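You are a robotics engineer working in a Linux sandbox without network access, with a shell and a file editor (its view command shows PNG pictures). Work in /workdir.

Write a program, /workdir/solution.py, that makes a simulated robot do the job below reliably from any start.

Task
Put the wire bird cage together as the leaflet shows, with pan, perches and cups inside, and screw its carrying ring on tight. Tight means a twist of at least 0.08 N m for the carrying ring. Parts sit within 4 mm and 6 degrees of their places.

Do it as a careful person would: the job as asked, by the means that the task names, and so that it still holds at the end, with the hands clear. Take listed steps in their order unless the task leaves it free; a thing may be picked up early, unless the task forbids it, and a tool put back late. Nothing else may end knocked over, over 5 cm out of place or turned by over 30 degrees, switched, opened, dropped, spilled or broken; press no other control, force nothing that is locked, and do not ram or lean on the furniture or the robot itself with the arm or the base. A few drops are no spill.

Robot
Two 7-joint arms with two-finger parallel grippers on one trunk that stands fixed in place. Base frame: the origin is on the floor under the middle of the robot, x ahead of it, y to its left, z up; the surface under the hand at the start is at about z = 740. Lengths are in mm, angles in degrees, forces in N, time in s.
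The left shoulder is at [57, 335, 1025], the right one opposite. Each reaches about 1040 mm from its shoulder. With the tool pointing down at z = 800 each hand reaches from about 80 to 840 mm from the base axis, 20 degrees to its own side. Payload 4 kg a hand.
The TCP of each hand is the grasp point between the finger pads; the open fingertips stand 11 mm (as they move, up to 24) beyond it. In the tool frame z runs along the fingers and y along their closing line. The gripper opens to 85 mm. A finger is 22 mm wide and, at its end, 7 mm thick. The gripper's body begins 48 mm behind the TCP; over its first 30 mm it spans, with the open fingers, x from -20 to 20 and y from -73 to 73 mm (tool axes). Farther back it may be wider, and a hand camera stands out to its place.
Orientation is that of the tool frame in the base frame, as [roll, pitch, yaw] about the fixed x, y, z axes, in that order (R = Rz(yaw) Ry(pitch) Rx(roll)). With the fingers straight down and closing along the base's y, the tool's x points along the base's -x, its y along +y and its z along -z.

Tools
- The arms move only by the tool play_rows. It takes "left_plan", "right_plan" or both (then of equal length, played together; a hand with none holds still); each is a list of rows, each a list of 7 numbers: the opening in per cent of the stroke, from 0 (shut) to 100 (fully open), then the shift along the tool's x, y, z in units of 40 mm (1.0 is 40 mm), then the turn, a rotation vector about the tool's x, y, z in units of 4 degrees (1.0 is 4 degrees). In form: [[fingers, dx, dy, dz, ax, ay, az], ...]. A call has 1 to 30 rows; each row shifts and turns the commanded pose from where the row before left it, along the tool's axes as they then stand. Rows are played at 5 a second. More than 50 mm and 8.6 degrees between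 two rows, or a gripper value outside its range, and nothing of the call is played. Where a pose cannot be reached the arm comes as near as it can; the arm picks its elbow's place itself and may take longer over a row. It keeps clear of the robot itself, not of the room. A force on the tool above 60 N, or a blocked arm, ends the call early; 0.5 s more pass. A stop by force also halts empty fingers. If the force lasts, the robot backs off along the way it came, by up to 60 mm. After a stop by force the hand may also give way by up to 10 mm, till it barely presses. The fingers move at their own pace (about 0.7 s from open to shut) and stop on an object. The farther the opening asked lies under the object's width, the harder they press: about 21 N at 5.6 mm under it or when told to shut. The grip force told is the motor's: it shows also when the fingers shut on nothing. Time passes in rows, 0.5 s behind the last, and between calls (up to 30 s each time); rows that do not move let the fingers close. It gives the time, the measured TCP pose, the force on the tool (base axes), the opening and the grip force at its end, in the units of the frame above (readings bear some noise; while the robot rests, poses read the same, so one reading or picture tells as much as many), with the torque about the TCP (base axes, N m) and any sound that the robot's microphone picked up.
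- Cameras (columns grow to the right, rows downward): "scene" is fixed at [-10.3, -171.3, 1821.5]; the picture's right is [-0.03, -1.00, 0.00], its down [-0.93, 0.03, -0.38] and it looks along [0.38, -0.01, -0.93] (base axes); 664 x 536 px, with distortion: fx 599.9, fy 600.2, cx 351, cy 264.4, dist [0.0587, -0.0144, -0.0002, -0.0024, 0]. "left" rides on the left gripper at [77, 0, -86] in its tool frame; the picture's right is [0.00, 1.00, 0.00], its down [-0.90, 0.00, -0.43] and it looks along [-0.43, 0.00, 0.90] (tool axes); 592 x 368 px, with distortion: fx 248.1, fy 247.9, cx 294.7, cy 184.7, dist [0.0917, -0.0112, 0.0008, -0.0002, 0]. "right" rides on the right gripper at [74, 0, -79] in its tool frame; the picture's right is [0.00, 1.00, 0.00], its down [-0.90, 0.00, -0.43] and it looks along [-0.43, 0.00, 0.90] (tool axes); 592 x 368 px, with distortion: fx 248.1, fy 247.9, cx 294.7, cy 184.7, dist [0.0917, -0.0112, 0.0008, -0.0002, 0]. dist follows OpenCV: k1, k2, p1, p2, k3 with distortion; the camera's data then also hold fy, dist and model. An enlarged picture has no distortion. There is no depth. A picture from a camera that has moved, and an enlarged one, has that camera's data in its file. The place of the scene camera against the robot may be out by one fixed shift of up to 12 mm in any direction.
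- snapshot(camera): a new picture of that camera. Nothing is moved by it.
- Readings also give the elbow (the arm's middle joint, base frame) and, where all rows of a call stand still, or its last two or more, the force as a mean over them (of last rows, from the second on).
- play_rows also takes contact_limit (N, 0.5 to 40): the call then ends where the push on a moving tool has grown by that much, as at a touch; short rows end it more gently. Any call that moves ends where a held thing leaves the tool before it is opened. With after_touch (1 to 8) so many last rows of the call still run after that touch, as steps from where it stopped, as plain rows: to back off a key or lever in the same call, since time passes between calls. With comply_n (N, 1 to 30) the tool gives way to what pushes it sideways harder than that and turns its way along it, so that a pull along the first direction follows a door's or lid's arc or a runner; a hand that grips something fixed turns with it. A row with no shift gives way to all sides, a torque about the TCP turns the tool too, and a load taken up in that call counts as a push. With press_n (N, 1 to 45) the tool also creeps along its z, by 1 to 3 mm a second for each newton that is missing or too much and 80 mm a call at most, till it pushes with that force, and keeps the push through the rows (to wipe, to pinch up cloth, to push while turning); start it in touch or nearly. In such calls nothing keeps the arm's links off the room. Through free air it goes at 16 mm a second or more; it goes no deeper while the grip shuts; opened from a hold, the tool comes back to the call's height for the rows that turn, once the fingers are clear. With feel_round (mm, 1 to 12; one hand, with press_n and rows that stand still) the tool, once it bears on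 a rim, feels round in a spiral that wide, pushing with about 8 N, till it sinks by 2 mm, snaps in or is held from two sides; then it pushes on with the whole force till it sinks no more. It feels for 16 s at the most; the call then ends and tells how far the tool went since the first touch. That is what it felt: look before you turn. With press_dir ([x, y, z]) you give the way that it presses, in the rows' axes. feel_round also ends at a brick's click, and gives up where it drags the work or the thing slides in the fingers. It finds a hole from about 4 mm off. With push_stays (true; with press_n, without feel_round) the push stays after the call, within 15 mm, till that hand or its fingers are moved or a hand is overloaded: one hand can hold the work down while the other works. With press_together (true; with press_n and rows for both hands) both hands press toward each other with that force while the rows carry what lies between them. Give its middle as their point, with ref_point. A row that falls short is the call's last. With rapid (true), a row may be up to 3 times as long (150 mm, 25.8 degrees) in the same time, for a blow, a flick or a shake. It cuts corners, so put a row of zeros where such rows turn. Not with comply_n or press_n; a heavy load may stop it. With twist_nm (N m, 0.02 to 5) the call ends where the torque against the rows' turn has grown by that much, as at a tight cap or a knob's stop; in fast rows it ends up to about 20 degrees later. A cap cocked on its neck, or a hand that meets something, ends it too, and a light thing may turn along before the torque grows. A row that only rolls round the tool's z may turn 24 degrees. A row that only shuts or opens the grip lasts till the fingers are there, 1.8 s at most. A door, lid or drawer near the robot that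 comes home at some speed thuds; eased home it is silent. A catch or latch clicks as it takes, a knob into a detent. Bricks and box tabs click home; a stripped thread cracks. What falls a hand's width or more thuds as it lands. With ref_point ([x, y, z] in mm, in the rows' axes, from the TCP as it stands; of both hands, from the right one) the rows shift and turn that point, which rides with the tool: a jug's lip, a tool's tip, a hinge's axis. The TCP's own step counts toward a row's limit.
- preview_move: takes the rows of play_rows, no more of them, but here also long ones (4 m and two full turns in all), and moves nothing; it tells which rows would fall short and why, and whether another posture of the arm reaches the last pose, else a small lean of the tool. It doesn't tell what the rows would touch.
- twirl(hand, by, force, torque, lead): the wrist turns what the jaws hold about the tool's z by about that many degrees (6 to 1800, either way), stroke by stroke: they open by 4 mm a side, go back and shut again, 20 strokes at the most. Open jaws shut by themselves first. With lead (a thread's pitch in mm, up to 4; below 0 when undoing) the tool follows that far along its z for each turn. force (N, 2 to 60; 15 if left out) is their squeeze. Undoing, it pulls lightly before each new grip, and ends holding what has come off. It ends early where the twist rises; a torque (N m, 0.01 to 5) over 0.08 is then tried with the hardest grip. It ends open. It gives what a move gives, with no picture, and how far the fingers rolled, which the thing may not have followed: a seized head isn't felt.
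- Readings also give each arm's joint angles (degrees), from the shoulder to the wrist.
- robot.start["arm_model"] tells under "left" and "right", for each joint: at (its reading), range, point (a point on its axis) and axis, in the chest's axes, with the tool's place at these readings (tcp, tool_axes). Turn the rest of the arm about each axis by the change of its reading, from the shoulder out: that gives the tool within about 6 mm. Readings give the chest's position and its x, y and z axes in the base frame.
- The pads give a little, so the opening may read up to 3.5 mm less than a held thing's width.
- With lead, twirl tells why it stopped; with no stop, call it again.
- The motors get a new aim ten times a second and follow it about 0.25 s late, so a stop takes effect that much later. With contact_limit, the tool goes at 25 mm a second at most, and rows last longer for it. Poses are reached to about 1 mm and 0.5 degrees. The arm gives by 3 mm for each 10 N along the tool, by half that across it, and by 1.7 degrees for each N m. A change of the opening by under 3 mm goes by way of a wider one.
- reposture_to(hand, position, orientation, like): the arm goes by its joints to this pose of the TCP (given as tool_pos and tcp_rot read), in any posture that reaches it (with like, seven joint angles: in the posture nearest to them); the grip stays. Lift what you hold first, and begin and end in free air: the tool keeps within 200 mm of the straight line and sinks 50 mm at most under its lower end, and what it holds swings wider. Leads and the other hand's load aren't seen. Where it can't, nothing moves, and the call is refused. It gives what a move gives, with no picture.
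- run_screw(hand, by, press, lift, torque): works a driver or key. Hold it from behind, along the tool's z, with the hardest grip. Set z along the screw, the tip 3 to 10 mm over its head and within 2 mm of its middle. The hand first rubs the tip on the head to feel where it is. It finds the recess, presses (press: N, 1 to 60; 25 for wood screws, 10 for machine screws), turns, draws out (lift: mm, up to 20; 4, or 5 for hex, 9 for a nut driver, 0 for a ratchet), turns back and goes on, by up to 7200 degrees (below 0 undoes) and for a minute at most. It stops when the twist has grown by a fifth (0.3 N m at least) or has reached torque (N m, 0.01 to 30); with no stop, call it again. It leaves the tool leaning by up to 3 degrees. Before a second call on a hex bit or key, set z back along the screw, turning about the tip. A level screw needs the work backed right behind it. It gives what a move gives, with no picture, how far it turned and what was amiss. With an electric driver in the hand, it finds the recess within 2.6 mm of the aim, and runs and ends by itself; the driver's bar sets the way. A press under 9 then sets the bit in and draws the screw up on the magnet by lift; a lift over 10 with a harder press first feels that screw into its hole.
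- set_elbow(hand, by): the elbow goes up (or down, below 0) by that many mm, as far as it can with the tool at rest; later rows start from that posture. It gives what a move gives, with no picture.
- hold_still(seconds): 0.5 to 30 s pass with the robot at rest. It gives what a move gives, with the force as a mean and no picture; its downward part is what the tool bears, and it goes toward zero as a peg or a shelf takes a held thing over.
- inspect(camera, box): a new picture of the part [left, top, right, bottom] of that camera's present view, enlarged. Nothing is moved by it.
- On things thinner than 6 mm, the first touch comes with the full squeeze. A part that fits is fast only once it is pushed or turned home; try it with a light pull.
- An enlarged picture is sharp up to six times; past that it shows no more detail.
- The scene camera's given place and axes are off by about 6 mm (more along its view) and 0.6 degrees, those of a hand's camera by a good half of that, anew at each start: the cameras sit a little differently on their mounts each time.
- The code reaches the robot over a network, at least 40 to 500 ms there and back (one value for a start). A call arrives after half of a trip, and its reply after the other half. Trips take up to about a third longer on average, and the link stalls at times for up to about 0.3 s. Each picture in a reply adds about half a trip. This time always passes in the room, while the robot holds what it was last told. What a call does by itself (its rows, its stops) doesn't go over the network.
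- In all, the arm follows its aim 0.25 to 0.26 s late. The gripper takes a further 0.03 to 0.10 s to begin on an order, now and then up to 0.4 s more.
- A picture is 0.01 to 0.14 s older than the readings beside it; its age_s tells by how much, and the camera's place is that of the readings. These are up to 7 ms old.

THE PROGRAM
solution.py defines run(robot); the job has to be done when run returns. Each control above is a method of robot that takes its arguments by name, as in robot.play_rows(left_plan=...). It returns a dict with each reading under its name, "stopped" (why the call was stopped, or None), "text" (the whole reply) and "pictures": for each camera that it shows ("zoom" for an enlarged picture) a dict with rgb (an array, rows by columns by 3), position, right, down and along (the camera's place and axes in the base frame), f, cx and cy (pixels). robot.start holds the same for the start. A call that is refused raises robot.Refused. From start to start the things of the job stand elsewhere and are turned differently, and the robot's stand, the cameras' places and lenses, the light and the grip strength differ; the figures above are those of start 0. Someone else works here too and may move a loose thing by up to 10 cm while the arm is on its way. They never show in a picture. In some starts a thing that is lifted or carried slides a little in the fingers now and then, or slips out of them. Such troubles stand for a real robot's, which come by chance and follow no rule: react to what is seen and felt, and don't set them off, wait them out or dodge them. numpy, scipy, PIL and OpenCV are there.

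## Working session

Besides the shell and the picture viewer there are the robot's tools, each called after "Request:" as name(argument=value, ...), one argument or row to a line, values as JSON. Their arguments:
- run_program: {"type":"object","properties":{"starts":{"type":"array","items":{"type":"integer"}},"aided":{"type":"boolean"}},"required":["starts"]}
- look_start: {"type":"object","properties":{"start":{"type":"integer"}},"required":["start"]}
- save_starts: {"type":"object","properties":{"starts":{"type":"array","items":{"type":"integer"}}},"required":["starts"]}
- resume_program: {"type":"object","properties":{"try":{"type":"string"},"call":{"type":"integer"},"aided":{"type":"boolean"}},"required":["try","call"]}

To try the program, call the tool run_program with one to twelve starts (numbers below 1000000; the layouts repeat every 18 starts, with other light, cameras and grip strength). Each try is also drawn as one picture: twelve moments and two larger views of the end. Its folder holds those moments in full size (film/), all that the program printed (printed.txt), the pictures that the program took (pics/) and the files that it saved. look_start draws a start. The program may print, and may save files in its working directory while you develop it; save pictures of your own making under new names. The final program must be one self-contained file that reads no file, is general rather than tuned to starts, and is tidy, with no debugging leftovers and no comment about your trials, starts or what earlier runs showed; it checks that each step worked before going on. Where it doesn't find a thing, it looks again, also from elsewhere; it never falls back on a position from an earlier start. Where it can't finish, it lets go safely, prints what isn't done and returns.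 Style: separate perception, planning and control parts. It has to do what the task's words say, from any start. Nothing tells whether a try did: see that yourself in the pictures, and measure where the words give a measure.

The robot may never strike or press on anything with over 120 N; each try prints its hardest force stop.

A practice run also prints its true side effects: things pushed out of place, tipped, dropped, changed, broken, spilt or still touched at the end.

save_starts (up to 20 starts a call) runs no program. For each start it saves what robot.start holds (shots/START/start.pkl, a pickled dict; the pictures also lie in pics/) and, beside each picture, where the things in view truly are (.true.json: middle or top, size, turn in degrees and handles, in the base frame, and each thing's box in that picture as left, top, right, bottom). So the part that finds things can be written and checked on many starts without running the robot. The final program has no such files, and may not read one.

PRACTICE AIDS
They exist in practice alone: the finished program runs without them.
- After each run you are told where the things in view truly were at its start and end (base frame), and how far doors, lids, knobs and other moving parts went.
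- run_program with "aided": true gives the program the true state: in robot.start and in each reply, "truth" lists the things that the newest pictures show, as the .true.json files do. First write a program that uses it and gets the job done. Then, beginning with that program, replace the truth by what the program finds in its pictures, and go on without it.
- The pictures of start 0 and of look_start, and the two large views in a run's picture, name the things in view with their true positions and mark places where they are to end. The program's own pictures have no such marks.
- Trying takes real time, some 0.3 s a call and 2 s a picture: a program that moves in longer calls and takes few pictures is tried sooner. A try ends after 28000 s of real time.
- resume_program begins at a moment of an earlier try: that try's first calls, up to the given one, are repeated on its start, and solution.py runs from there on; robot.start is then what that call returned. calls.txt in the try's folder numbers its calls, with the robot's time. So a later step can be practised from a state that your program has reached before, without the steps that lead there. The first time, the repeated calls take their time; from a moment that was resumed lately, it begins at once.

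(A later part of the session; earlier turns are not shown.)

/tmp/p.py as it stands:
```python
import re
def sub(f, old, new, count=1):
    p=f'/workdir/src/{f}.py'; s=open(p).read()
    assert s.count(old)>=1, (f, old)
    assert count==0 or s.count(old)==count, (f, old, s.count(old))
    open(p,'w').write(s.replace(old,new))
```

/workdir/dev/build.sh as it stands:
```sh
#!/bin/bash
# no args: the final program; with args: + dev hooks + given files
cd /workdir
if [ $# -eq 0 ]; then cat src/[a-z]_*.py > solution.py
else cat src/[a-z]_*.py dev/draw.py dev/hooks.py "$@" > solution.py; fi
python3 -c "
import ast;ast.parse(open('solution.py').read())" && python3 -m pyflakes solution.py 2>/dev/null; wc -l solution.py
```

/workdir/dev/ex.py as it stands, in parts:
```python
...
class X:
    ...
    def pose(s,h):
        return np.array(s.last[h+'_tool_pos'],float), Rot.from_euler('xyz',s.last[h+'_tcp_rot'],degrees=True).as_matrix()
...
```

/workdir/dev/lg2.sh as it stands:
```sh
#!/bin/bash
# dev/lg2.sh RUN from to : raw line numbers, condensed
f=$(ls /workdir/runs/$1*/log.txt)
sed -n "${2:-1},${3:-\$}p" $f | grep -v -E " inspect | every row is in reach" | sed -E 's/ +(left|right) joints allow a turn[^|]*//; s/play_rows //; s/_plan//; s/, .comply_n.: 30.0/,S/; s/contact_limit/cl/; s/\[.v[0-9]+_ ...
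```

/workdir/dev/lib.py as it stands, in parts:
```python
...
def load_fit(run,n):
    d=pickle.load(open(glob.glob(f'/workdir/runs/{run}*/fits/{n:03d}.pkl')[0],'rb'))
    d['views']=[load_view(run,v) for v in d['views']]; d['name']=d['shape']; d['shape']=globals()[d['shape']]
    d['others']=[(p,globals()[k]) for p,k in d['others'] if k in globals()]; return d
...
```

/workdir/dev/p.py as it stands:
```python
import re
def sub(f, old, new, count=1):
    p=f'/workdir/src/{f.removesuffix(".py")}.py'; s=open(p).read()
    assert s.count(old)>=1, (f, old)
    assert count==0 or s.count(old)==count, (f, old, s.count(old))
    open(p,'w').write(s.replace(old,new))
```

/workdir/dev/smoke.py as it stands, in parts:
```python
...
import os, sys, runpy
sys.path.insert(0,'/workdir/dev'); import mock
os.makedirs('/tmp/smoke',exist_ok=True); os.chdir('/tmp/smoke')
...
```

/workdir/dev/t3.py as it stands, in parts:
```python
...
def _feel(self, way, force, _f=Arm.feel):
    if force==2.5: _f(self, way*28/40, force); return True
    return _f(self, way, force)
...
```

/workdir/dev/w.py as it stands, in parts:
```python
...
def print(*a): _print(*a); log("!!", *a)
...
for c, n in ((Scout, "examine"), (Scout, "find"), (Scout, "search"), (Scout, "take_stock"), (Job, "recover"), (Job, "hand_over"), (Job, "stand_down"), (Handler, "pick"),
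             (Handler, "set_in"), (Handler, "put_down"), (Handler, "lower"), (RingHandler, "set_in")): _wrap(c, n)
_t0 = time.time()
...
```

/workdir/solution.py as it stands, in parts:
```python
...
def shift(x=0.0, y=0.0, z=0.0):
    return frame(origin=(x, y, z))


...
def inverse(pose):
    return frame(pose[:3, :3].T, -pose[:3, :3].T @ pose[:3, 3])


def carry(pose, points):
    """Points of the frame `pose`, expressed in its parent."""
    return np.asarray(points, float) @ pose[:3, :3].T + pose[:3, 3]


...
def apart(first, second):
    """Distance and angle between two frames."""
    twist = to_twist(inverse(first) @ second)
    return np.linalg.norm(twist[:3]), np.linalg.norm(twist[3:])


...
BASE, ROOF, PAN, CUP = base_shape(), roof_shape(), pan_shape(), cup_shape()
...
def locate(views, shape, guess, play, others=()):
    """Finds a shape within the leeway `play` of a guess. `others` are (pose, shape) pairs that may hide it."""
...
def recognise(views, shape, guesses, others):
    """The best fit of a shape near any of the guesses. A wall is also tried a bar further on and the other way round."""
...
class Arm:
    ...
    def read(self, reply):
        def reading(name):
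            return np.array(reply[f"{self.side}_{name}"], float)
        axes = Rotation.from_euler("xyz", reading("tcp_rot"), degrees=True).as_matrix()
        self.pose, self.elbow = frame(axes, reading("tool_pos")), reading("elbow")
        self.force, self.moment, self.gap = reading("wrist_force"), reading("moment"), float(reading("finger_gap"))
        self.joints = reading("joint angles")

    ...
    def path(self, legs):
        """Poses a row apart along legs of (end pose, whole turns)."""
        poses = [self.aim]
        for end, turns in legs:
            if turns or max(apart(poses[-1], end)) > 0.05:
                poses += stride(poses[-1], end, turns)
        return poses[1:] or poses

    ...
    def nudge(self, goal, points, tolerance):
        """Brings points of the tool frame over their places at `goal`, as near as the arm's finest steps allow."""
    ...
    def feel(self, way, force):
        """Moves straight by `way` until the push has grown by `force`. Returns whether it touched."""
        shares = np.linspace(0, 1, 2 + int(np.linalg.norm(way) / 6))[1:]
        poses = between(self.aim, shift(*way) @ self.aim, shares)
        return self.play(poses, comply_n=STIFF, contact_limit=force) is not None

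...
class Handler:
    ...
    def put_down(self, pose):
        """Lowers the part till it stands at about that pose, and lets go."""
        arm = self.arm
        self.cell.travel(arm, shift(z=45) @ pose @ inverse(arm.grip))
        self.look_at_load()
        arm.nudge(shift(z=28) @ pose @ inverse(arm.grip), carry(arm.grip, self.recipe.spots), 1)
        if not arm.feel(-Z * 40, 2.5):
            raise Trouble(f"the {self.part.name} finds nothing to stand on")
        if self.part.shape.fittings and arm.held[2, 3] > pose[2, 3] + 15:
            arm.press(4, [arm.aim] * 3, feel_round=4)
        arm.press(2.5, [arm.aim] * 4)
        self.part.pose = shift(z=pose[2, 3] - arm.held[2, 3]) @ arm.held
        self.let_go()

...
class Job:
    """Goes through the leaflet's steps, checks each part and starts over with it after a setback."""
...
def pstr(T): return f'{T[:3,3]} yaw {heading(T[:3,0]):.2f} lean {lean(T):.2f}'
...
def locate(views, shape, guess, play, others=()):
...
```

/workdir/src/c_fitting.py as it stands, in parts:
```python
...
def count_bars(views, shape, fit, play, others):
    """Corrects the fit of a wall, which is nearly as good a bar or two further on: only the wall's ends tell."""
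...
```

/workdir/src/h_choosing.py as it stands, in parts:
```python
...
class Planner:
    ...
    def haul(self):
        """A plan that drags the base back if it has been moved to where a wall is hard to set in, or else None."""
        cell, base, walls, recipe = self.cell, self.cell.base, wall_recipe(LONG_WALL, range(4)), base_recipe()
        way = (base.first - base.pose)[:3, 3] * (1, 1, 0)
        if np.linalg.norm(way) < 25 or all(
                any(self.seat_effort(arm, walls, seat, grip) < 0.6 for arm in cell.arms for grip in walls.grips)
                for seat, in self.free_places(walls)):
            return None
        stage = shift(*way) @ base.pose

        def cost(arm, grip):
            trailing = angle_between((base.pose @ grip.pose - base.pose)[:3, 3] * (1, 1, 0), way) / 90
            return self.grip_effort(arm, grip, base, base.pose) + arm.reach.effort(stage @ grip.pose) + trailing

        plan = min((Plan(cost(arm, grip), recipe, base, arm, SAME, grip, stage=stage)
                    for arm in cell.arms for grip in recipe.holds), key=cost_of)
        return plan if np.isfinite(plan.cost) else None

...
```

```bash
cd /workdir && W=200 dev/lg2.sh 036_start134 505 570; echo ------; W=200 dev/lg2.sh 034_start104 445 475; echo -----;  W=200 dev/lg2.sh 034_start98 134 150
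```

```text
>> choose  cpu 83
## plan cup right grip H0 cost 3.62 from [ 259.68 -565.09  751.93] yaw -85.38 lean 65.84 to [ 343.32 -491.03  749.75] yaw 90.00 lean 0.00
>> pick cpu 86
296 540.4 {right: 17}  r [209.2, -579.1, 831.0] [-167.9, -20.1, -5.8] F[0.0, -0.5, -0.8] gap 56.8
297 542.4 set_elbow {hand: right, by: 29.794945977247835}  r [209.5, -579.0, 831.5] [-168.0, -20.0, -5.8] F[-0.4, 0.0, -0.1] gap 56.8  
  fit 105 CUP q=0.81 n=467 [ 259.09 -565.33  751.3 ] yaw 154.53 lean 66.50 moved [ 0.76  0.38  0.29  0.01  0.68 -0.  ] c298r
299 544.6 {right: 4,S}  r [221.0, -575.2, 802.3] [-167.8, -20.5, -5.8] F[-0.2, -1.0, -0.6] gap 56.8
300 546.5 {right: 5,S, cl: 4}  r [231.1, -569.1, 776.2] [-167.8, -20.5, -5.8] F[0.0, -0.4, 0.6] gap 56.8
301 547.9 {right: 1}  r [231.1, -569.6, 776.5] [-167.9, -20.5, -5.8] F[0.0, -1.4, -0.4] gap 36.8
302 549.7 {right: 5,S}  r [230.6, -570.0, 821.3] [-167.9, -20.5, -5.8] F[0.1, -0.6, -1.3] gap 36.8
>> put_down  cpu 87
304 554.1 {right: 16}  r [342.8, -503.6, 830.4] [-179.6, 45.1, -89.6] F[0.4, 0.1, -0.5] gap 36.8
  fit 106 CUP q=0.81 n=460 [ 343.31 -492.11  795.63] yaw 90.06 lean 2.72 moved [-0.67 -0.4   1.13 -0.12 -2.69 -0.  ] c305r
306 555.9 {right: 2,S}  r [343.6, -501.1, 814.0] [179.6, 42.3, -90.2] F[-1.3, -0.2, 0.2] gap 36.8
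307 558.0 {right: 7,S, cl: 2.5}  r [342.8, -500.8, 786.9] [179.6, 42.4, -90.2] F[-0.4, -0.4, 0.4] gap 36.8 STOP r6 touch
308 559.6 {right: 4, press_n: 2.5}  r [342.9, -500.8, 786.8] [179.6, 42.5, -90.2] F[-0.4, 0.2, 4.5] gap 36.8
309 560.8 {right: 1}  r [342.8, -500.8, 786.0] [179.6, 42.5, -90.2] F[-0.8, 0.1, -0.2] gap 55.7
310 562.6 {right: 5,S}  r [342.9, -541.7, 830.6] [179.7, 42.4, -90.2] F[-0.4, 0.2, 0.1] gap 55.7
>> choose  cpu 87
## plan cup right grip 0 cost 0.37 from [ 343.06 -490.9   749.75] yaw 90.00 lean 0.26 to [-77.3 -30.   99. ] yaw 180.00 lean 0.00
>> pick cpu 87
312 566.9 {right: 15}  r [480.6, -499.5, 1139.6] [180.0, 0.1, -0.1] F[-0.6, 0.2, 0.8] gap 55.7
313 574.7 reposture_to {hand: right, position: [480.0, -500.0, 1140.66076188113], orientation: [180.0, 0.0, -1.2722218725854067e-14], like: [-20, 20, 0, 75, 0, 85, 0]}  r [479.8, -500.2, 1140.3] [-180
315 577.8 {right: 10}  r [341.7, -490.7, 853.5] [179.5, 0.3, -60.1] F[0.6, 0.2, 0.8] gap 55.7
  fit 107 CUP q=0.82 n=376 [ 342.54 -488.93  751.13] yaw 119.99 lean 0.40 moved [ 1.98 -0.53  1.38 -0.06 -0.18 -0.  ] c316r
317 580.0 {right: 4,S}  r [342.7, -489.3, 821.6] [-179.9, 0.5, -60.0] F[0.1, -0.4, -0.6] gap 55.7
318 582.0 {right: 5,S, cl: 4}  r [343.1, -489.4, 794.7] [-179.8, 0.4, -60.0] F[0.8, -0.1, -0.4] gap 55.7
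319 583.5 {right: 1}  r [343.1, -489.4, 794.8] [-179.8, 0.4, -60.0] F[-0.3, 0.3, -0.6] gap 0.1
!! Setback: the cup is not between the fingers.
>> recover cpu 88
320 585.1 {right: 1}  r [343.1, -489.4, 794.8] [-179.8, 0.4, -60.0] F[-0.4, 0.5, 0.0] gap 56.6
321 587.0 {right: 5,S}  r [342.4, -488.8, 840.0] [-179.8, 0.4, -60.0] F[-0.2, -0.6, -0.3] gap 56.6
>> find cup cpu 88
323 589.9 {right: 8}  r [381.8, -609.2, 1001.5] [-179.9, 6.7, -71.8] F[0.9, -0.3, 0.1] gap 85.3
326 594.0 {right: 12}  r [470.0, -488.5, 1000.3] [-179.9, 6.9, 0.1] F[0.0, 0.1, -0.3] gap 85.3
  fit 108 CUP q=0.06 n=198 [ 343.85 -485.85  753.71] yaw 119.99 lean 0.41 moved [ 2.03 -2.66  2.57  0.01 -0.01  0.  ] c324r
>> search cup    cpu 88
>> examine cup  cpu 90
329 598.5 {right: 5}  r [445.7, -435.7, 917.0] [180.0, 7.0, 0.0] F[0.6, 0.2, 0.0] gap 85.3
332 602.6 {right: 12}  r [405.5, -490.5, 916.9] [-179.7, 6.8, -72.1] F[0.7, -0.2, -0.9] gap 85.3
  fit 109 CUP q=0.70 n=607 [ 387.91 -436.56  750.87] yaw 5.42 lean 0.21 moved [-0.01 -0.37 -0.04  0.18 -0.11 -0.  ] c330r
  fit 110 CUP q=0.69 n=612 [ 387.95 -436.56  750.89] yaw 6.72 lean 0.28 moved [ 0.95 -0.1  -1.25  0.14 -0.25  0.  ] c330r
  fit 111 CUP q=0.68 n=611 [ 387.97 -436.57  750.89] yaw -5.07 lean 0.34 moved [ 2.64 -0.83  3.86  0.16 -0.3  -0.  ] c330r
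  fit 112 CUP q=0.38 n=624 [ 368.96 -429.95  763.8 ] yaw 67.87 lean 61.75 moved [-2.12 -0.98  0.05 -3.37  5.38  0.01] c330r
  fit 113 CUP q=0.38 n=598 [ 367.58 -433.13  762.99] yaw 79.83 lean 61.13 moved [ 0.12 -0.21  0.1  -3.87 -0.84 -0.  ] c330r
>> choose  cpu 92
## plan cup right grip 0 cost 0.65 from [ 387.91 -436.56  750.87] yaw 5.42 lean 0.21 to [-77.3 -30.   99. ] yaw 180.00 lean 0.00
>> pick cpu 92
335 607.0 {right: 5}  r [387.0, -436.1, 853.1] [-179.7, 0.2, -54.8] F[-0.1, 0.2, 0.2] gap 56.0
------
  fit 96 PERCH q=0.96 n=298 [ 332.14 -149.83  846.95] yaw -23.31 lean 90.90 moved [ 0.49  0.4   0.77  0.66 -0.08 -0.  ] c259l
## check perch 0.96 [ 0.49  0.4   0.77  0.66 -0.08 -0.  ]
## DONE call 260 t 452.6 real 971
>> choose  cpu 106
## plan cup right grip 0 cost 0.10 from [ 313.98 -699.33  740.73] yaw -24.92 lean 0.19 to [ 77.3 -30.   99. ] yaw 0.00 lean 0.00
>> pick cpu 107
262 458.2 {right: 17}  r [313.3, -699.9, 843.1] [179.8, -0.2, -115.2] F[0.7, 0.9, 0.8] gap 56.5
  fit 97 CUP q=0.84 n=371 [ 314.35 -698.64  739.74] yaw 65.08 lean 0.07 moved [ 0.78 -0.06 -0.99 -0.2  -0.08 -0.  ] c263r
264 459.9 {right: 4,S}  r [314.4, -698.4, 810.7] [-179.8, 0.0, -114.6] F[-0.4, 0.2, 0.5] gap 56.5
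265 461.5 {right: 5,S, cl: 4}  r [314.0, -698.8, 782.7] [-179.8, 0.0, -114.6] F[0.3, -0.2, 0.2] gap 56.5
266 462.9 {right: 1}  r [314.1, -698.8, 782.9] [-179.8, 0.0, -114.6] F[0.1, -0.2, -0.5] gap 0.0
!! Setback: the cup is not between the fingers.
>> recover cpu 107
267 464.3 {right: 1}  r [314.1, -698.8, 782.9] [-179.8, 0.0, -114.6] F[-0.4, -0.4, 0.3] gap 56.2
268 465.9 {right: 5,S}  r [314.5, -699.1, 828.5] [-179.8, 0.0, -114.6] F[0.0, -0.3, -0.4] gap 56.2
>> find cup cpu 107
270 468.5 {right: 8}  r [274.1, -821.0, 1005.2] [179.9, 6.6, -108.1] F[-0.1, -0.2, -0.7] gap 85.2
273 472.9 {right: 16}  r [442.2, -699.8, 1006.0] [-180.0, 6.4, -0.1] F[0.7, -0.3, -0.2] gap 85.2
  fit 98 CUP q=0.05 n=192 [ 318.62 -699.44  740.18] yaw 65.08 lean 0.06 moved [ 1.07 -4.2   0.44  0.03  0.01  0.  ] c271r
>> search cup    cpu 108
>> examine cup  cpu 111
276 478.2 {right: 7}  r [313.2, -775.7, 913.9] [-179.6, 6.6, -11.8] F[0.2, -1.2, 0.6] gap 85.2
-----
## thing cup [ 259.58 -565.18  752.02] yaw -85.69 lean 65.58
## thing cup [ 389.49 -634.12  752.48] yaw -8.83 lean 66.17
## thing carrying ring [ 435.53 -706.46  741.8 ] yaw 38.68 lean 0.12
>> choose  cpu 56
## plan pan right grip 1 cost 1.03 from [ 344.6  -441.11  748.86] yaw 86.81 lean 0.84 to [ 0.  0. 14.] yaw 0.00 lean 0.00
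>> pick cpu 56
62 111.1 {right: 13}  r [405.5, -423.1, 838.9] [-179.8, -1.0, -93.2] F[0.6, -0.4, -0.5] gap 27.7
  fit 49 PAN q=0.98 n=188 [ 346.45 -442.26  752.32] yaw -93.47 lean 0.15 moved [ 1.09  1.93  3.44 -0.04  0.75 -0.28] c63r
64 112.9 {right: 4,S}  r [406.9, -425.3, 809.1] [-179.7, 0.1, -93.5] F[0.4, -0.6, 0.4] gap 27.7
65 114.3 {right: 5,S, cl: 4}  r [407.0, -425.5, 796.1] [-179.6, 0.1, -93.5] F[-0.4, 0.2, 0.3] gap 27.7 STOP r4 touch
!! Setback: the pan cannot be got at.
>> recover cpu 56
66 116.0 {right: 5,S}  r [407.8, -425.6, 841.8] [-179.7, 0.1, -93.5] F[0.0, -0.4, -0.8] gap 27.7
>> find pan cpu 56
```

```bash
cd /workdir && python3 - <<'PYEOF'
import sys
sys.path.insert(0,'/workdir/dev')
from p import sub
sub('i_job', '''        arm.nudge(shift(z=28) @ pose @ inverse(arm.grip), carry(arm.grip, self.recipe.spots), 1)
        if not arm.feel(-Z * 40, 2.5):''', '''        arm.nudge(shift(z=36) @ pose @ inverse(arm.grip), carry(arm.grip, self.recipe.spots), 1)
        if not arm.feel(-Z * 48, 2.5):''')
s=open('dev/w.py').read()
s=s.replace('''(Handler, "lower"), (RingHandler, "set_in"))''','''(Handler, "lower"), (RingHandler, "set_in"), (BaseHandler, "lift"))''')
open('dev/w.py','w').write(s)
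PYEOF
sed -i 's/way\*28\/40/way*36\/48/' dev/t3.py dev/t6.py dev/t7.py dev/smoke.py
cat > dev/x_haul.py <<'PYEOF'
_check = Job.check
def _check_then_haul(self):
    pan = self.handler.part.shape is PAN
    _check(self)
    base = self.cell.base
    if pan and base.pose[0, 3] > 525 and apart(base.first, base.pose)[0] < 25:
        base.first = shift(-58, 8) @ base.pose
Job.check = _check_then_haul
PYEOF
cat > dev/q3.py <<'PYEOF'
import sys; sys.path.insert(0,'/workdir/dev')
from lib import *
# replay the recorded wall looks with the new code
for run,n in (('036_start129',20),('034_start105',20),('036_start128',20),('034_start106',20),('036_start129',140),('036_start129',143)):
    f=load_fit(run,n); t0=time.time(); fit=recognise(f['views'],f['shape'],[f['guess']],f['others'])
    print(run,n,f['name'],round(fit.quality,2),pstr(fit.pose),round(time.time()-t0,1))
for run,n in (('036_start129',54),('036_start129',55),('034_start105',79),('034_start105',80),('034_start105',82)):
    f=load_fit(run,n); fit=locate(f['views'],f['shape'],f['guess'],f['play'],f['others']); g=count_bars(f['views'],f['shape'],fit,f['play'],f['others'])
    print(run,n,round(fit.quality,2),pstr(fit.pose),'->',round(g.quality,2),pstr(g.pose))
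PYEOF
python3 dev/q3.py; dev/build.sh dev/x_haul.py dev/w.py && sed -i 's/grip) < 0.6 for arm/grip) < -1 for arm/' solution.py && grep -c "< -1 for arm" solution.py && timeout 500 python3 dev/smoke.py 1 | tail -5
```

```text
036_start129 20 LONG_WALL 0.74 [553.18 176.19 749.82] yaw -89.13 lean 4.51 2.6
034_start105 20 LONG_WALL 0.83 [547.13 271.24 751.96] yaw -90.68 lean 5.07 2.8
036_start128 20 LONG_WALL 0.7 [565.43 294.52 752.99] yaw -88.10 lean 5.80 2.7
034_start106 20 LONG_WALL 0.65 [554.94 156.16 749.76] yaw -94.69 lean 4.45 2.7
036_start129 140 LONG_WALL 0.97 [560.96 179.85 775.99] yaw -86.45 lean 103.24 1.5
036_start129 143 LONG_WALL 0.86 [696.89 188.26 744.13] yaw -86.45 lean 76.79 3.8
036_start129 54 0.63 [554.29 156.59 749.1 ] yaw -89.69 lean 5.38 -> 0.78 [553.72 175.92 750.88] yaw -89.23 lean 4.38
036_start129 55 0.82 [380.51 -98.48 922.32] yaw -163.65 lean 2.70 -> 0.89 [393.46 -94.9  922.99] yaw -163.90 lean 2.77
034_start105 79 0.7 [548.72 286.33 749.82] yaw -90.50 lean 4.58 -> 0.77 [548.47 271.19 751.33] yaw -90.62 lean 4.42
034_start105 80 0.86 [376.86 -80.9  916.2 ] yaw -84.40 lean 1.46 -> 0.93 [378.32 -94.4  916.58] yaw -84.36 lean 1.47
034_start105 82 0.93 [375.06 -78.   903.04] yaw -83.77 lean 0.79 -> 0.98 [376.56 -91.43 903.2 ] yaw -83.80 lean 0.80
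2369 solution.py
1
Setback: the base cannot be found.
Setback: the base cannot be found.
Setback: the base cannot be found.
Giving up because the base cannot be found. Not fitted: door wall, ringed wall, long wall, long wall, perch, perch, roof, pan, cup, cup, carrying ring.
smoke ended 766 calls 1137 s
```

```bash
cd /workdir && cat dev/smoke.py; timeout 500 python3 dev/smoke.py 1 | head -8
```

```text
# runs the built solution.py against an ideal robot, in a scratch folder
import os, sys, runpy
sys.path.insert(0,'/workdir/dev'); import mock
os.makedirs('/tmp/smoke',exist_ok=True); os.chdir('/tmp/smoke')
G={}; exec(compile(open('/workdir/solution.py').read(),'solution.py','exec'),G)
np=G['np']; n=int(sys.argv[1]) if len(sys.argv)>1 else 1
fake=lambda views,shape,guess,play,others=(): G['Fit'](guess,1.0)
G['_locate' if '_locate' in G else 'locate']=fake
if 'overlay' in G: G['overlay']=lambda *a,**k: np.zeros((8,8,3),np.uint8)
exec(open('/workdir/dev/xcommon.py').read(),G)
true=G['from_truth'](mock.truth(n))
def spot(views,shape,area,heights,known,count=1):
    c=[t.pose for t in true if t.shape is shape and not any(s is shape and np.linalg.norm(p[:3,3]-t.pose[:3,3])<20 for p,s in known)]
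    return c[:1] or [G['level'](800,-150,740,-90)]
G['spot']=spot; G['trace_all']=lambda *a: []
Arm=G['Arm']; r=mock.Mock(n)
def _grasp(self,part,width,_g=Arm.grasp): r.width=width; _g(self,part,width)
Arm.grasp=_grasp
def _half(self,_h=G['RingHandler'].half_turn): self.n=getattr(self,'n',0)+1; _h(self); return self.n>2
G['RingHandler'].half_turn=_half
def _feel(self, way, force, _f=Arm.feel):
    if force==2.5: _f(self, way*36/48, force); return True
    return _f(self, way, force)
Arm.feel=_feel
r.d['time_s']=0
G['run'](r); print('smoke ended',r.calls,'calls',round(r.t),'s')
Setback: the base cannot be found.
Setback: the base cannot be found.
Setback: the base cannot be found.
Setback: the base cannot be found.
Setback: the base cannot be found.
Setback: the base cannot be found.
Setback: the base cannot be found.
Setback: the base cannot be found.
```

```bash
cd /workdir && python3 - <<'PYEOF'
import sys
sys.path.insert(0,'/workdir/dev')
from p import sub
sub('c_fitting', '''min(sum(map(len, self.traces)) / max(points, 1), 1)''', '''min((1 + sum(map(len, self.traces))) / (1 + points), 1)''')
PYEOF
dev/build.sh dev/x_haul.py dev/w.py && sed -i 's/grip) < 0.6 for arm/grip) < -1 for arm/' solution.py && timeout 500 python3 dev/smoke.py 1 | tail -5
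```

```text
2369 solution.py
Setback: the base had to be drawn back within reach.
smoke ended 368 calls 516 s
```

Request:
run_program(
  starts=[138,139,141,143,145,146,147,148,149,150,153,154],
)

```text
start 138: the program ran to its end; ended at 723 s after 403 calls; force stops 0; side effects: none; picture: runs/037_start138/film.png
truly, at the start (base frame, mm): cage base middle [404.0, -102.0, 818.0], turned -170.0 degrees; tin pan middle [393.0, -346.0, 758.0], turned -94.0 degrees; cage roof middle [565.0, -367.0, 791.0], turned -94.0 degrees; long cage wall middle [604.0, 207.0, 819.0], turned -93.0 degrees; long cage wall middle [534.0, 211.0, 819.0], turned -93.0 degrees; ringed cage wall middle [456.0, 215.0, 817.0], turned -93.0 degrees; cage door wall middle [361.0, 221.0, 819.0], turned -93.0 degrees; wooden perch middle [385.0, 112.0, 764.0], turned -93.0 degrees; blue feed cup middle [372.0, -513.0, 765.0], turned -8.0 degrees; wooden perch middle [382.0, 69.0, 764.0], turned -93.0 degrees; blue feed cup middle [604.0, -657.0, 756.0], turned -28.0 degrees; carrying ring middle [503.0, -654.0, 765.0], turned -136.0 degrees; parts board middle [469.0, 179.0, 755.0], turned -93.0 degrees; parts board middle [488.0, -387.0, 744.0], turned -94.0 degrees
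truly, at the end (base frame, mm): cage base middle [404.0, -102.0, 818.0], turned -170.0 degrees; tin pan middle [404.0, -103.0, 763.0], turned -170.0 degrees; cage roof middle [404.0, -102.0, 930.0], turned 10.0 degrees; long cage wall middle [416.0, -167.0, 824.0], turned 10.0 degrees; long cage wall middle [392.0, -37.0, 824.0], turned -170.0 degrees; ringed cage wall middle [325.0, -117.0, 824.0], turned -80.0 degrees; cage door wall middle [503.0, -85.0, 824.0], turned 100.0 degrees; wooden perch middle [443.0, -95.0, 846.0], turned -170.0 degrees; blue feed cup middle [324.0, -87.0, 855.0], turned 68.0 degrees; wooden perch middle [365.0, -108.0, 846.0], turned -170.0 degrees; blue feed cup middle [334.0, -145.0, 855.0], turned 38.0 degrees; carrying ring middle [404.0, -102.0, 989.0], turned 129.0 degrees; parts board middle [488.0, -387.0, 744.0], turned -94.0 degrees

start 139: the program ran to its end; ended at 808 s after 453 calls; force stops 0; side effects: none; picture: runs/037_start139/film.png
truly, at the start (base frame, mm): cage base middle [376.0, -190.0, 818.0], turned -179.0 degrees; tin pan middle [294.0, -395.0, 758.0], turned 86.0 degrees; cage roof middle [488.0, -447.0, 791.0], turned -94.0 degrees; long cage wall middle [577.0, 149.0, 819.0], turned -92.0 degrees; long cage wall middle [507.0, 151.0, 819.0], turned -92.0 degrees; ringed cage wall middle [429.0, 153.0, 817.0], turned -92.0 degrees; cage door wall middle [334.0, 156.0, 819.0], turned -92.0 degrees; wooden perch middle [361.0, 48.0, 764.0], turned -92.0 degrees; blue feed cup middle [416.0, -637.0, 757.0], turned 153.0 degrees; wooden perch middle [360.0, 5.0, 764.0], turned -92.0 degrees; blue feed cup middle [655.0, -675.0, 756.0], turned -173.0 degrees; carrying ring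 middle [292.0, -521.0, 774.0], turned 76.0 degrees; parts board middle [443.0, 118.0, 755.0], turned -92.0 degrees; leaflet middle [759.0, -192.0, 873.0], turned -91.0 degrees; parts board middle [411.0, -467.0, 744.0], turned -94.0 degrees
truly, at the end (base frame, mm): cage base middle [376.0, -190.0, 818.0], turned -179.0 degrees; tin pan middle [377.0, -190.0, 763.0], turned -180.0 degrees; cage roof middle [376.0, -190.0, 930.0], turned 0.0 degrees; long cage wall middle [375.0, -125.0, 824.0], turned -179.0 degrees; long cage wall middle [377.0, -257.0, 824.0], turned 1.0 degrees; ringed cage wall middle [296.0, -192.0, 824.0], turned -89.0 degrees; cage door wall middle [476.0, -189.0, 824.0], turned 91.0 degrees; wooden perch middle [416.0, -189.0, 846.0], turned -179.0 degrees; blue feed cup middle [300.0, -221.0, 855.0], turned 176.0 degrees; wooden perch middle [336.0, -192.0, 846.0], turned -179.0 degrees; blue feed cup middle [298.0, -162.0, 855.0], turned -104.0 degrees; carrying ring middle [376.0, -190.0, 989.0], turned 120.0 degrees; parts board middle [411.0, -467.0, 744.0], turned -94.0 degrees
Setback: the pan has slipped out of the fingers.

start 141: the program ran to its end; ended at 725 s after 406 calls; force stops 0; side effects: none; picture: runs/037_start141/film.png
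truly, at the start (base frame, mm): cage base middle [443.0, -68.0, 818.0], turned -84.0 degrees; tin pan middle [298.0, -383.0, 758.0], turned -80.0 degrees; cage roof middle [570.0, -447.0, 791.0], turned 153.0 degrees; long cage wall middle [558.0, 271.0, 819.0], turned -91.0 degrees; long cage wall middle [488.0, 272.0, 819.0], turned -91.0 degrees; ringed cage wall middle [410.0, 273.0, 817.0], turned -91.0 degrees; cage door wall middle [314.0, 274.0, 819.0], turned -91.0 degrees; wooden perch middle [343.0, 167.0, 764.0], turned -91.0 degrees; blue feed cup middle [326.0, -619.0, 756.0], turned 80.0 degrees; wooden perch middle [343.0, 124.0, 764.0], turned -91.0 degrees; blue feed cup middle [292.0, -112.0, 756.0], turned 82.0 degrees; carrying ring middle [504.0, -612.0, 765.0], turned -123.0 degrees; parts board middle [424.0, 238.0, 755.0], turned -91.0 degrees; leaflet middle [728.0, -42.0, 873.0], turned -96.0 degrees
truly, at the end (base frame, mm): cage base middle [444.0, -68.0, 818.0], turned -84.0 degrees; tin pan middle [443.0, -68.0, 763.0], turned -85.0 degrees; cage roof middle [444.0, -68.0, 930.0], turned -84.0 degrees; long cage wall middle [378.0, -75.0, 824.0], turned -84.0 degrees; long cage wall middle [510.0, -61.0, 824.0], turned 96.0 degrees; ringed cage wall middle [453.0, -148.0, 824.0], turned 6.0 degrees; cage door wall middle [434.0, 31.0, 824.0], turned -174.0 degrees; wooden perch middle [440.0, -29.0, 846.0], turned -84.0 degrees; blue feed cup middle [483.0, -142.0, 855.0], turned 145.0 degrees; wooden perch middle [449.0, -108.0, 846.0], turned -84.0 degrees; blue feed cup middle [422.0, -148.0, 855.0], turned 134.0 degrees; carrying ring middle [444.0, -68.0, 989.0], turned 126.0 degrees; parts board middle [425.0, -370.0,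 744.0], turned -90.0 degrees

start 143: the program ran to its end; ended at 1006 s after 444 calls; force stops 0; side effects: none; picture: runs/037_start143/film.png
truly, at the start (base frame, mm): cage base middle [568.0, -165.0, 818.0], turned -88.0 degrees; tin pan middle [427.0, -435.0, 758.0], turned -90.0 degrees; cage roof middle [600.0, -445.0, 791.0], turned -90.0 degrees; long cage wall middle [650.0, 162.0, 819.0], turned -88.0 degrees; long cage wall middle [580.0, 160.0, 819.0], turned -88.0 degrees; ringed cage wall middle [502.0, 158.0, 817.0], turned -88.0 degrees; cage door wall middle [406.0, 155.0, 819.0], turned -88.0 degrees; wooden perch middle [440.0, 49.0, 764.0], turned -88.0 degrees; blue feed cup middle [623.0, -664.0, 756.0], turned -63.0 degrees; wooden perch middle [441.0, 6.0, 764.0], turned -88.0 degrees; blue feed cup middle [404.0, -249.0, 756.0], turned 29.0 degrees; carrying ring middle [432.0, -649.0, 765.0], turned -37.0 degrees; parts board middle [518.0, 123.0, 755.0], turned -88.0 degrees; parts board middle [525.0, -470.0, 744.0], turned -90.0 degrees; leaflet middle [873.0, -120.0, 873.0], turned -87.0 degrees
truly, at the end (base frame, mm): cage base middle [514.0, -156.0, 818.0], turned -87.0 degrees; tin pan middle [513.0, -156.0, 763.0], turned -87.0 degrees; cage roof middle [514.0, -155.0, 930.0], turned -88.0 degrees; long cage wall middle [449.0, -159.0, 824.0], turned -87.0 degrees; long cage wall middle [581.0, -153.0, 824.0], turned 93.0 degrees; ringed cage wall middle [511.0, -76.0, 824.0], turned -177.0 degrees; cage door wall middle [520.0, -255.0, 824.0], turned 3.0 degrees; wooden perch middle [512.0, -116.0, 846.0], turned -87.0 degrees; blue feed cup middle [482.0, -79.0, 855.0], turned 4.0 degrees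; wooden perch middle [516.0, -196.0, 846.0], turned -87.0 degrees; blue feed cup middle [542.0, -77.0, 855.0], turned -170.0 degrees; carrying ring middle [514.0, -155.0, 989.0], turned 107.0 degrees; parts board middle [525.0, -470.0, 744.0], turned -90.0 degrees
Setback: the base had to be drawn back within reach.

start 145: the program ran to its end; ended at 888 s after 456 calls; force stops 0; side effects: none; picture: runs/037_start145/film.png
truly, at the start (base frame, mm): cage base middle [532.0, -153.0, 818.0], turned -174.0 degrees; tin pan middle [377.0, -385.0, 758.0], turned -90.0 degrees; cage roof middle [550.0, -395.0, 791.0], turned -90.0 degrees; long cage wall middle [604.0, 208.0, 819.0], turned -95.0 degrees; long cage wall middle [534.0, 215.0, 819.0], turned -95.0 degrees; ringed cage wall middle [456.0, 222.0, 817.0], turned -95.0 degrees; cage door wall middle [361.0, 231.0, 819.0], turned -95.0 degrees; wooden perch middle [381.0, 121.0, 764.0], turned -95.0 degrees; blue feed cup middle [342.0, -618.0, 756.0], turned -104.0 degrees; wooden perch middle [377.0, 79.0, 764.0], turned -95.0 degrees; blue feed cup middle [365.0, -529.0, 765.0], turned -165.0 degrees; carrying ring middle [651.0, -609.0, 765.0], turned 167.0 degrees; parts board middle [467.0, 186.0, 755.0], turned -95.0 degrees; parts board middle [475.0, -420.0, 744.0], turned -90.0 degrees; leaflet middle [795.0, -148.0, 873.0], turned -89.0 degrees
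truly, at the end (base frame, mm): cage base middle [475.0, -143.0, 818.0], turned -173.0 degrees; tin pan middle [474.0, -141.0, 763.0], turned 7.0 degrees; cage roof middle [475.0, -143.0, 930.0], turned 6.0 degrees; long cage wall middle [483.0, -209.0, 824.0], turned 7.0 degrees; long cage wall middle [467.0, -77.0, 824.0], turned -173.0 degrees; ringed cage wall middle [395.0, -152.0, 824.0], turned -83.0 degrees; cage door wall middle [574.0, -131.0, 824.0], turned 97.0 degrees; wooden perch middle [435.0, -148.0, 846.0], turned -173.0 degrees; blue feed cup middle [402.0, -182.0, 855.0], turned -39.0 degrees; wooden perch middle [515.0, -138.0, 846.0], turned -173.0 degrees; blue feed cup middle [395.0, -121.0, 855.0], turned -145.0 degrees; carrying ring middle [475.0, -143.0, 989.0], turned -70.0 degrees; parts board middle [475.0, -420.0, 744.0], turned -90.0 degrees
Setback: the base had to be drawn back within reach.
Setback: the cup is not between the fingers.

start 146: the program ran to its end; ended at 856 s after 467 calls; force stops 0; side effects: none; picture: runs/037_start146/film.png
truly, at the start (base frame, mm): cage base middle [449.0, -84.0, 818.0], turned -91.0 degrees; tin pan middle [342.0, -364.0, 758.0], turned -85.0 degrees; cage roof middle [575.0, -454.0, 789.0], turned 76.0 degrees; long cage wall middle [577.0, 297.0, 819.0], turned -88.0 degrees; long cage wall middle [507.0, 294.0, 819.0], turned -88.0 degrees; ringed cage wall middle [290.0, 5.0, 761.0], turned 85.0 degrees; cage door wall middle [334.0, 288.0, 819.0], turned -88.0 degrees; wooden perch middle [368.0, 182.0, 764.0], turned -88.0 degrees; blue feed cup middle [292.0, -159.0, 756.0], turned 20.0 degrees; wooden perch middle [369.0, 139.0, 764.0], turned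 -88.0 degrees; blue feed cup middle [391.0, -616.0, 756.0], turned 124.0 degrees; carrying ring middle [306.0, -546.0, 774.0], turned 23.0 degrees; parts board middle [445.0, 257.0, 755.0], turned -88.0 degrees; leaflet middle [764.0, -27.0, 873.0], turned -90.0 degrees; parts board middle [443.0, -390.0, 744.0], turned -85.0 degrees
truly, at the end (base frame, mm): cage base middle [449.0, -83.0, 818.0], turned -91.0 degrees; tin pan middle [448.0, -83.0, 763.0], turned -91.0 degrees; cage roof middle [450.0, -83.0, 930.0], turned 89.0 degrees; long cage wall middle [383.0, -82.0, 824.0], turned -91.0 degrees; long cage wall middle [515.0, -85.0, 824.0], turned 89.0 degrees; ringed cage wall middle [448.0, -164.0, 824.0], turned -1.0 degrees; cage door wall middle [451.0, 17.0, 824.0], turned 179.0 degrees; wooden perch middle [450.0, -123.0, 846.0], turned -91.0 degrees; blue feed cup middle [418.0, -161.0, 855.0], turned 90.0 degrees; wooden perch middle [451.0, -43.0, 846.0], turned -91.0 degrees; blue feed cup middle [477.0, -162.0, 855.0], turned -166.0 degrees; carrying ring middle [450.0, -83.0, 989.0], turned -62.0 degrees; parts board middle [443.0, -390.0, 744.0], turned -85.0 degrees
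Setback: the pan is not between the fingers.

start 147: the program ran to its end; ended at 879 s after 447 calls; force stops 0; side effects: none; picture: runs/037_start147/film.png
truly, at the start (base frame, mm): cage base middle [395.0, -168.0, 818.0], turned -164.0 degrees; tin pan middle [351.0, -469.0, 758.0], turned -93.0 degrees; cage roof middle [568.0, -618.0, 789.0], turned 61.0 degrees; long cage wall middle [563.0, 176.0, 819.0], turned -89.0 degrees; long cage wall middle [493.0, 175.0, 819.0], turned -89.0 degrees; ringed cage wall middle [415.0, 174.0, 817.0], turned -89.0 degrees; cage door wall middle [319.0, 173.0, 819.0], turned -89.0 degrees; wooden perch middle [351.0, 66.0, 764.0], turned -89.0 degrees; blue feed cup middle [299.0, -640.0, 765.0], turned 13.0 degrees; wooden perch middle [352.0, 23.0, 764.0], turned -89.0 degrees; blue feed cup middle [380.0, -673.0, 756.0], turned 34.0 degrees; carrying ring middle [226.0, -453.0, 765.0], turned -89.0 degrees; leaflet middle [754.0, -180.0, 873.0], turned -95.0 degrees; parts board middle [430.0, 139.0, 755.0], turned -89.0 degrees; parts board middle [447.0, -509.0, 744.0], turned -93.0 degrees
truly, at the end (base frame, mm): cage base middle [396.0, -167.0, 818.0], turned -164.0 degrees; tin pan middle [395.0, -167.0, 763.0], turned 17.0 degrees; cage roof middle [396.0, -167.0, 930.0], turned -164.0 degrees; long cage wall middle [377.0, -104.0, 824.0], turned -163.0 degrees; long cage wall middle [415.0, -231.0, 824.0], turned 16.0 degrees; ringed cage wall middle [319.0, -190.0, 824.0], turned -74.0 degrees; cage door wall middle [492.0, -140.0, 824.0], turned 106.0 degrees; wooden perch middle [434.0, -156.0, 846.0], turned -164.0 degrees; blue feed cup middle [314.0, -161.0,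 855.0], turned 97.0 degrees; wooden perch middle [358.0, -178.0, 846.0], turned -164.0 degrees; blue feed cup middle [331.0, -219.0, 855.0], turned 112.0 degrees; carrying ring middle [396.0, -167.0, 989.0], turned -59.0 degrees; parts board middle [447.0, -509.0, 744.0], turned -93.0 degrees

start 148: the program ran to its end; ended at 1089 s after 543 calls; force stops 0; side effects: none; picture: runs/037_start148/film.png
truly, at the start (base frame, mm): cage base middle [543.0, -194.0, 818.0], turned -174.0 degrees; tin pan middle [330.0, -371.0, 758.0], turned 91.0 degrees; cage roof middle [632.0, -503.0, 791.0], turned 169.0 degrees; long cage wall middle [609.0, 117.0, 819.0], turned -99.0 degrees; long cage wall middle [540.0, 127.0, 819.0], turned -99.0 degrees; ringed cage wall middle [463.0, 139.0, 817.0], turned -99.0 degrees; cage door wall middle [368.0, 153.0, 819.0], turned -99.0 degrees; wooden perch middle [382.0, 43.0, 764.0], turned -99.0 degrees; blue feed cup middle [289.0, -600.0, 757.0], turned 91.0 degrees; wooden perch middle [376.0, 0.0, 764.0], turned -99.0 degrees; blue feed cup middle [602.0, -697.0, 756.0], turned -79.0 degrees; carrying ring middle [388.0, -723.0, 765.0], turned 158.0 degrees; parts board middle [472.0, 102.0, 755.0], turned -99.0 degrees; parts board middle [475.0, -470.0, 744.0], turned -90.0 degrees; leaflet middle [817.0, -132.0, 873.0], turned -91.0 degrees
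truly, at the end (base frame, mm): cage base middle [485.0, -184.0, 818.0], turned -174.0 degrees; tin pan middle [485.0, -185.0, 763.0], turned -175.0 degrees; cage roof middle [485.0, -184.0, 930.0], turned -175.0 degrees; long cage wall middle [479.0, -118.0, 824.0], turned -174.0 degrees; long cage wall middle [492.0, -250.0, 824.0], turned 5.0 degrees; ringed cage wall middle [406.0, -192.0, 824.0], turned -84.0 degrees; cage door wall middle [585.0, -174.0, 824.0], turned 96.0 degrees; wooden perch middle [525.0, -180.0, 846.0], turned -174.0 degrees; blue feed cup middle [406.0, -162.0, 855.0], turned 5.0 degrees; wooden perch middle [446.0, -188.0, 846.0], turned -174.0 degrees; blue feed cup middle [412.0, -222.0, 855.0], turned -40.0 degrees; carrying ring middle [485.0, -184.0, 989.0], turned -69.0 degrees; parts board middle [475.0, -470.0, 744.0], turned -90.0 degrees
Setback: the pan does not sit in its place.
Setback: the pan has slipped out of the fingers.
Setback: the base had to be drawn back within reach.

start 149: the program ran to its end; ended at 793 s after 438 calls; force stops 0; side effects: none; picture: runs/037_start149/film.png
truly, at the start (base frame, mm): cage base middle [579.0, -27.0, 818.0], turned 179.0 degrees; tin pan middle [419.0, -378.0, 758.0], turned -86.0 degrees; cage roof middle [592.0, -376.0, 791.0], turned -86.0 degrees; long cage wall middle [652.0, 283.0, 819.0], turned -87.0 degrees; long cage wall middle [582.0, 280.0, 819.0], turned -87.0 degrees; ringed cage wall middle [504.0, 276.0, 817.0], turned -87.0 degrees; cage door wall middle [408.0, 271.0, 819.0], turned -87.0 degrees; wooden perch middle [444.0, 165.0, 764.0], turned -87.0 degrees; blue feed cup middle [518.0, -616.0, 756.0], turned -161.0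 degrees; wooden perch middle [446.0, 122.0, 764.0], turned -87.0 degrees; blue feed cup middle [699.0, -592.0, 756.0], turned 70.0 degrees; carrying ring middle [545.0, -548.0, 774.0], turned -105.0 degrees; parts board middle [520.0, 241.0, 755.0], turned -87.0 degrees; leaflet middle [823.0, -43.0, 873.0], turned -87.0 degrees
truly, at the end (base frame, mm): cage base middle [524.0, -17.0, 818.0], turned 179.0 degrees; tin pan middle [523.0, -17.0, 763.0], turned 0.0 degrees; cage roof middle [524.0, -17.0, 930.0], turned -1.0 degrees; long cage wall middle [523.0, -83.0, 824.0], turned -1.0 degrees; long cage wall middle [525.0, 49.0, 824.0], turned 179.0 degrees; ringed cage wall middle [444.0, -16.0, 824.0], turned -91.0 degrees; cage door wall middle [624.0, -18.0, 824.0], turned 89.0 degrees; wooden perch middle [564.0, -17.0, 846.0], turned 179.0 degrees; blue feed cup middle [447.0, 14.0, 855.0], turned -71.0 degrees; wooden perch middle [484.0, -17.0, 846.0], turned 179.0 degrees; blue feed cup middle [447.0, -46.0, 855.0], turned 129.0 degrees; carrying ring middle [524.0, -17.0, 989.0], turned 118.0 degrees; parts board middle [519.0, -406.0, 744.0], turned -86.0 degrees
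Setback: the base had to be drawn back within reach.

start 150: the program ran to its end; ended at 756 s after 412 calls; force stops 0; side effects: none; picture: runs/037_start150/film.png
truly, at the start (base frame, mm): cage base middle [349.0, -173.0, 818.0], turned -105.0 degrees; tin pan middle [327.0, -435.0, 758.0], turned -90.0 degrees; cage roof middle [500.0, -445.0, 791.0], turned -90.0 degrees; long cage wall middle [552.0, 155.0, 819.0], turned -91.0 degrees; long cage wall middle [482.0, 156.0, 819.0], turned -91.0 degrees; ringed cage wall middle [405.0, 158.0, 817.0], turned -91.0 degrees; cage door wall middle [309.0, 161.0, 819.0], turned -91.0 degrees; wooden perch middle [336.0, 53.0, 764.0], turned -91.0 degrees; blue feed cup middle [529.0, -718.0, 756.0], turned 165.0 degrees; wooden perch middle [335.0, 10.0, 764.0], turned -91.0 degrees; blue feed cup middle [339.0, -567.0, 765.0], turned -153.0 degrees; carrying ring middle [374.0, -673.0, 765.0], turned 14.0 degrees; parts board middle [418.0, 123.0, 755.0], turned -91.0 degrees; leaflet middle [774.0, -126.0, 873.0], turned -78.0 degrees
truly, at the end (base frame, mm): cage base middle [349.0, -173.0, 818.0], turned -105.0 degrees; tin pan middle [348.0, -172.0, 763.0], turned -105.0 degrees; cage roof middle [349.0, -172.0, 930.0], turned -105.0 degrees; long cage wall middle [285.0, -156.0, 824.0], turned -105.0 degrees; long cage wall middle [413.0, -190.0, 824.0], turned 75.0 degrees; ringed cage wall middle [329.0, -251.0, 824.0], turned -15.0 degrees; cage door wall middle [374.0, -76.0, 824.0], turned 165.0 degrees; wooden perch middle [359.0, -134.0, 846.0], turned -105.0 degrees; blue feed cup middle [300.0, -239.0, 855.0], turned -137.0 degrees; wooden perch middle [339.0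, -212.0, 846.0], turned -105.0 degrees; blue feed cup middle [359.0, -256.0, 855.0], turned -99.0 degrees; carrying ring middle [349.0, -172.0, 989.0], turned 120.0 degrees; parts board middle [425.0, -470.0, 744.0], turned -90.0 degrees

start 153: the program ran to its end; ended at 919 s after 454 calls; force stops 0; side effects: none; picture: runs/037_start153/film.png
truly, at the start (base frame, mm): cage base middle [540.0, -184.0, 818.0], turned 83.0 degrees; tin pan middle [379.0, -445.0, 758.0], turned -91.0 degrees; cage roof middle [552.0, -459.0, 791.0], turned -91.0 degrees; long cage wall middle [623.0, 141.0, 819.0], turned -95.0 degrees; long cage wall middle [553.0, 147.0, 819.0], turned -95.0 degrees; ringed cage wall middle [475.0, 153.0, 817.0], turned -95.0 degrees; cage door wall middle [380.0, 161.0, 819.0], turned -95.0 degrees; wooden perch middle [401.0, 51.0, 764.0], turned -95.0 degrees; blue feed cup middle [282.0, -580.0, 757.0], turned -123.0 degrees; wooden perch middle [398.0, 9.0, 764.0], turned -95.0 degrees; blue feed cup middle [349.0, -680.0, 756.0], turned 152.0 degrees; carrying ring middle [536.0, -623.0, 774.0], turned -177.0 degrees; parts board middle [487.0, 117.0, 755.0], turned -95.0 degrees
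truly, at the end (base frame, mm): cage base middle [485.0, -174.0, 818.0], turned 84.0 degrees; tin pan middle [485.0, -173.0, 763.0], turned -96.0 degrees; cage roof middle [485.0, -174.0, 930.0], turned -96.0 degrees; long cage wall middle [420.0, -167.0, 824.0], turned -96.0 degrees; long cage wall middle [551.0, -181.0, 824.0], turned 84.0 degrees; ringed cage wall middle [493.0, -94.0, 824.0], turned 174.0 degrees; cage door wall middle [475.0, -273.0, 824.0], turned -6.0 degrees; wooden perch middle [490.0, -134.0, 846.0], turned -96.0 degrees; blue feed cup middle [524.0, -100.0, 855.0], turned -159.0 degrees; wooden perch middle [481.0, -214.0, 846.0], turned -96.0 degrees; blue feed cup middle [463.0, -93.0, 855.0], turned -123.0 degrees; carrying ring middle [485.0, -174.0, 989.0], turned -66.0 degrees; parts board middle [476.0, -482.0, 744.0], turned -91.0 degrees
Setback: the base had to be drawn back within reach.

start 154: the program ran to its end; ended at 847 s after 462 calls; force stops 0; side effects: none; picture: runs/037_start154/film.png
truly, at the start (base frame, mm): cage base middle [383.0, -172.0, 818.0], turned 101.0 degrees; tin pan middle [327.0, -435.0, 758.0], turned -90.0 degrees; cage roof middle [500.0, -445.0, 791.0], turned -90.0 degrees; long cage wall middle [562.0, 186.0, 819.0], turned -86.0 degrees; long cage wall middle [492.0, 181.0, 819.0], turned -86.0 degrees; ringed cage wall middle [415.0, 176.0, 817.0], turned -86.0 degrees; cage door wall middle [319.0, 169.0, 819.0], turned -86.0 degrees; wooden perch middle [357.0, 64.0, 764.0], turned -86.0 degrees; blue feed cup middle [535.0, -667.0, 756.0], turned 1.0 degrees; wooden perch middle [360.0, 21.0, 764.0], turned -86.0 degrees; blue feed cup middle [296.0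, -601.0, 765.0], turned 61.0 degrees; carrying ring middle [348.0, -691.0, 765.0], turned -48.0 degrees; parts board middle [431.0, 142.0, 755.0], turned -86.0 degrees; leaflet middle [762.0, -196.0, 873.0], turned -100.0 degrees; parts board middle [425.0, -470.0, 744.0], turned -90.0 degrees
truly, at the end (base frame, mm): cage base middle [383.0, -172.0, 818.0], turned 102.0 degrees; tin pan middle [384.0, -172.0, 763.0], turned -79.0 degrees; cage roof middle [500.0, -445.0, 791.0], turned -90.0 degrees; long cage wall middle [456.0, -157.0, 824.0], turned -79.0 degrees; long cage wall middle [318.0, -185.0, 824.0], turned -78.0 degrees; ringed cage wall middle [367.0, -93.0, 824.0], turned -169.0 degrees; cage door wall middle [403.0, -270.0, 824.0], turned 11.0 degrees; wooden perch middle [384.0, -214.0, 777.0], turned -74.0 degrees; blue feed cup middle [535.0, -667.0, 756.0], turned 1.0 degrees; wooden perch middle [368.0, -138.0, 777.0], turned -77.0 degrees; blue feed cup middle [296.0, -601.0, 765.0], turned 61.0 degrees; carrying ring middle [348.0, -691.0, 765.0], turned -48.0 degrees; parts board middle [425.0, -470.0, 744.0], turned -90.0 degrees
Setback: the perch does not sit in its place.
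Setback: the perch lies where no hand can take it to its place.
Setback: the perch lies where no hand can take it to its place.
Setback: the perch lies where no hand can take it to its place.
Setback: the perch lies where no hand can take it to its place.
Setback: the perch is not where it was.
Setback: the perch lies where no hand can take it to its place.
Setback: the perch lies where no hand can take it to its place.
Setback: the perch lies where no hand can take it to its place.
Setback: the perch lies where no hand can take it to its place.
Giving up because the perch lies where no hand can take it to its place. Not fitted: perch, roof, cup, cup, carrying ring.
```

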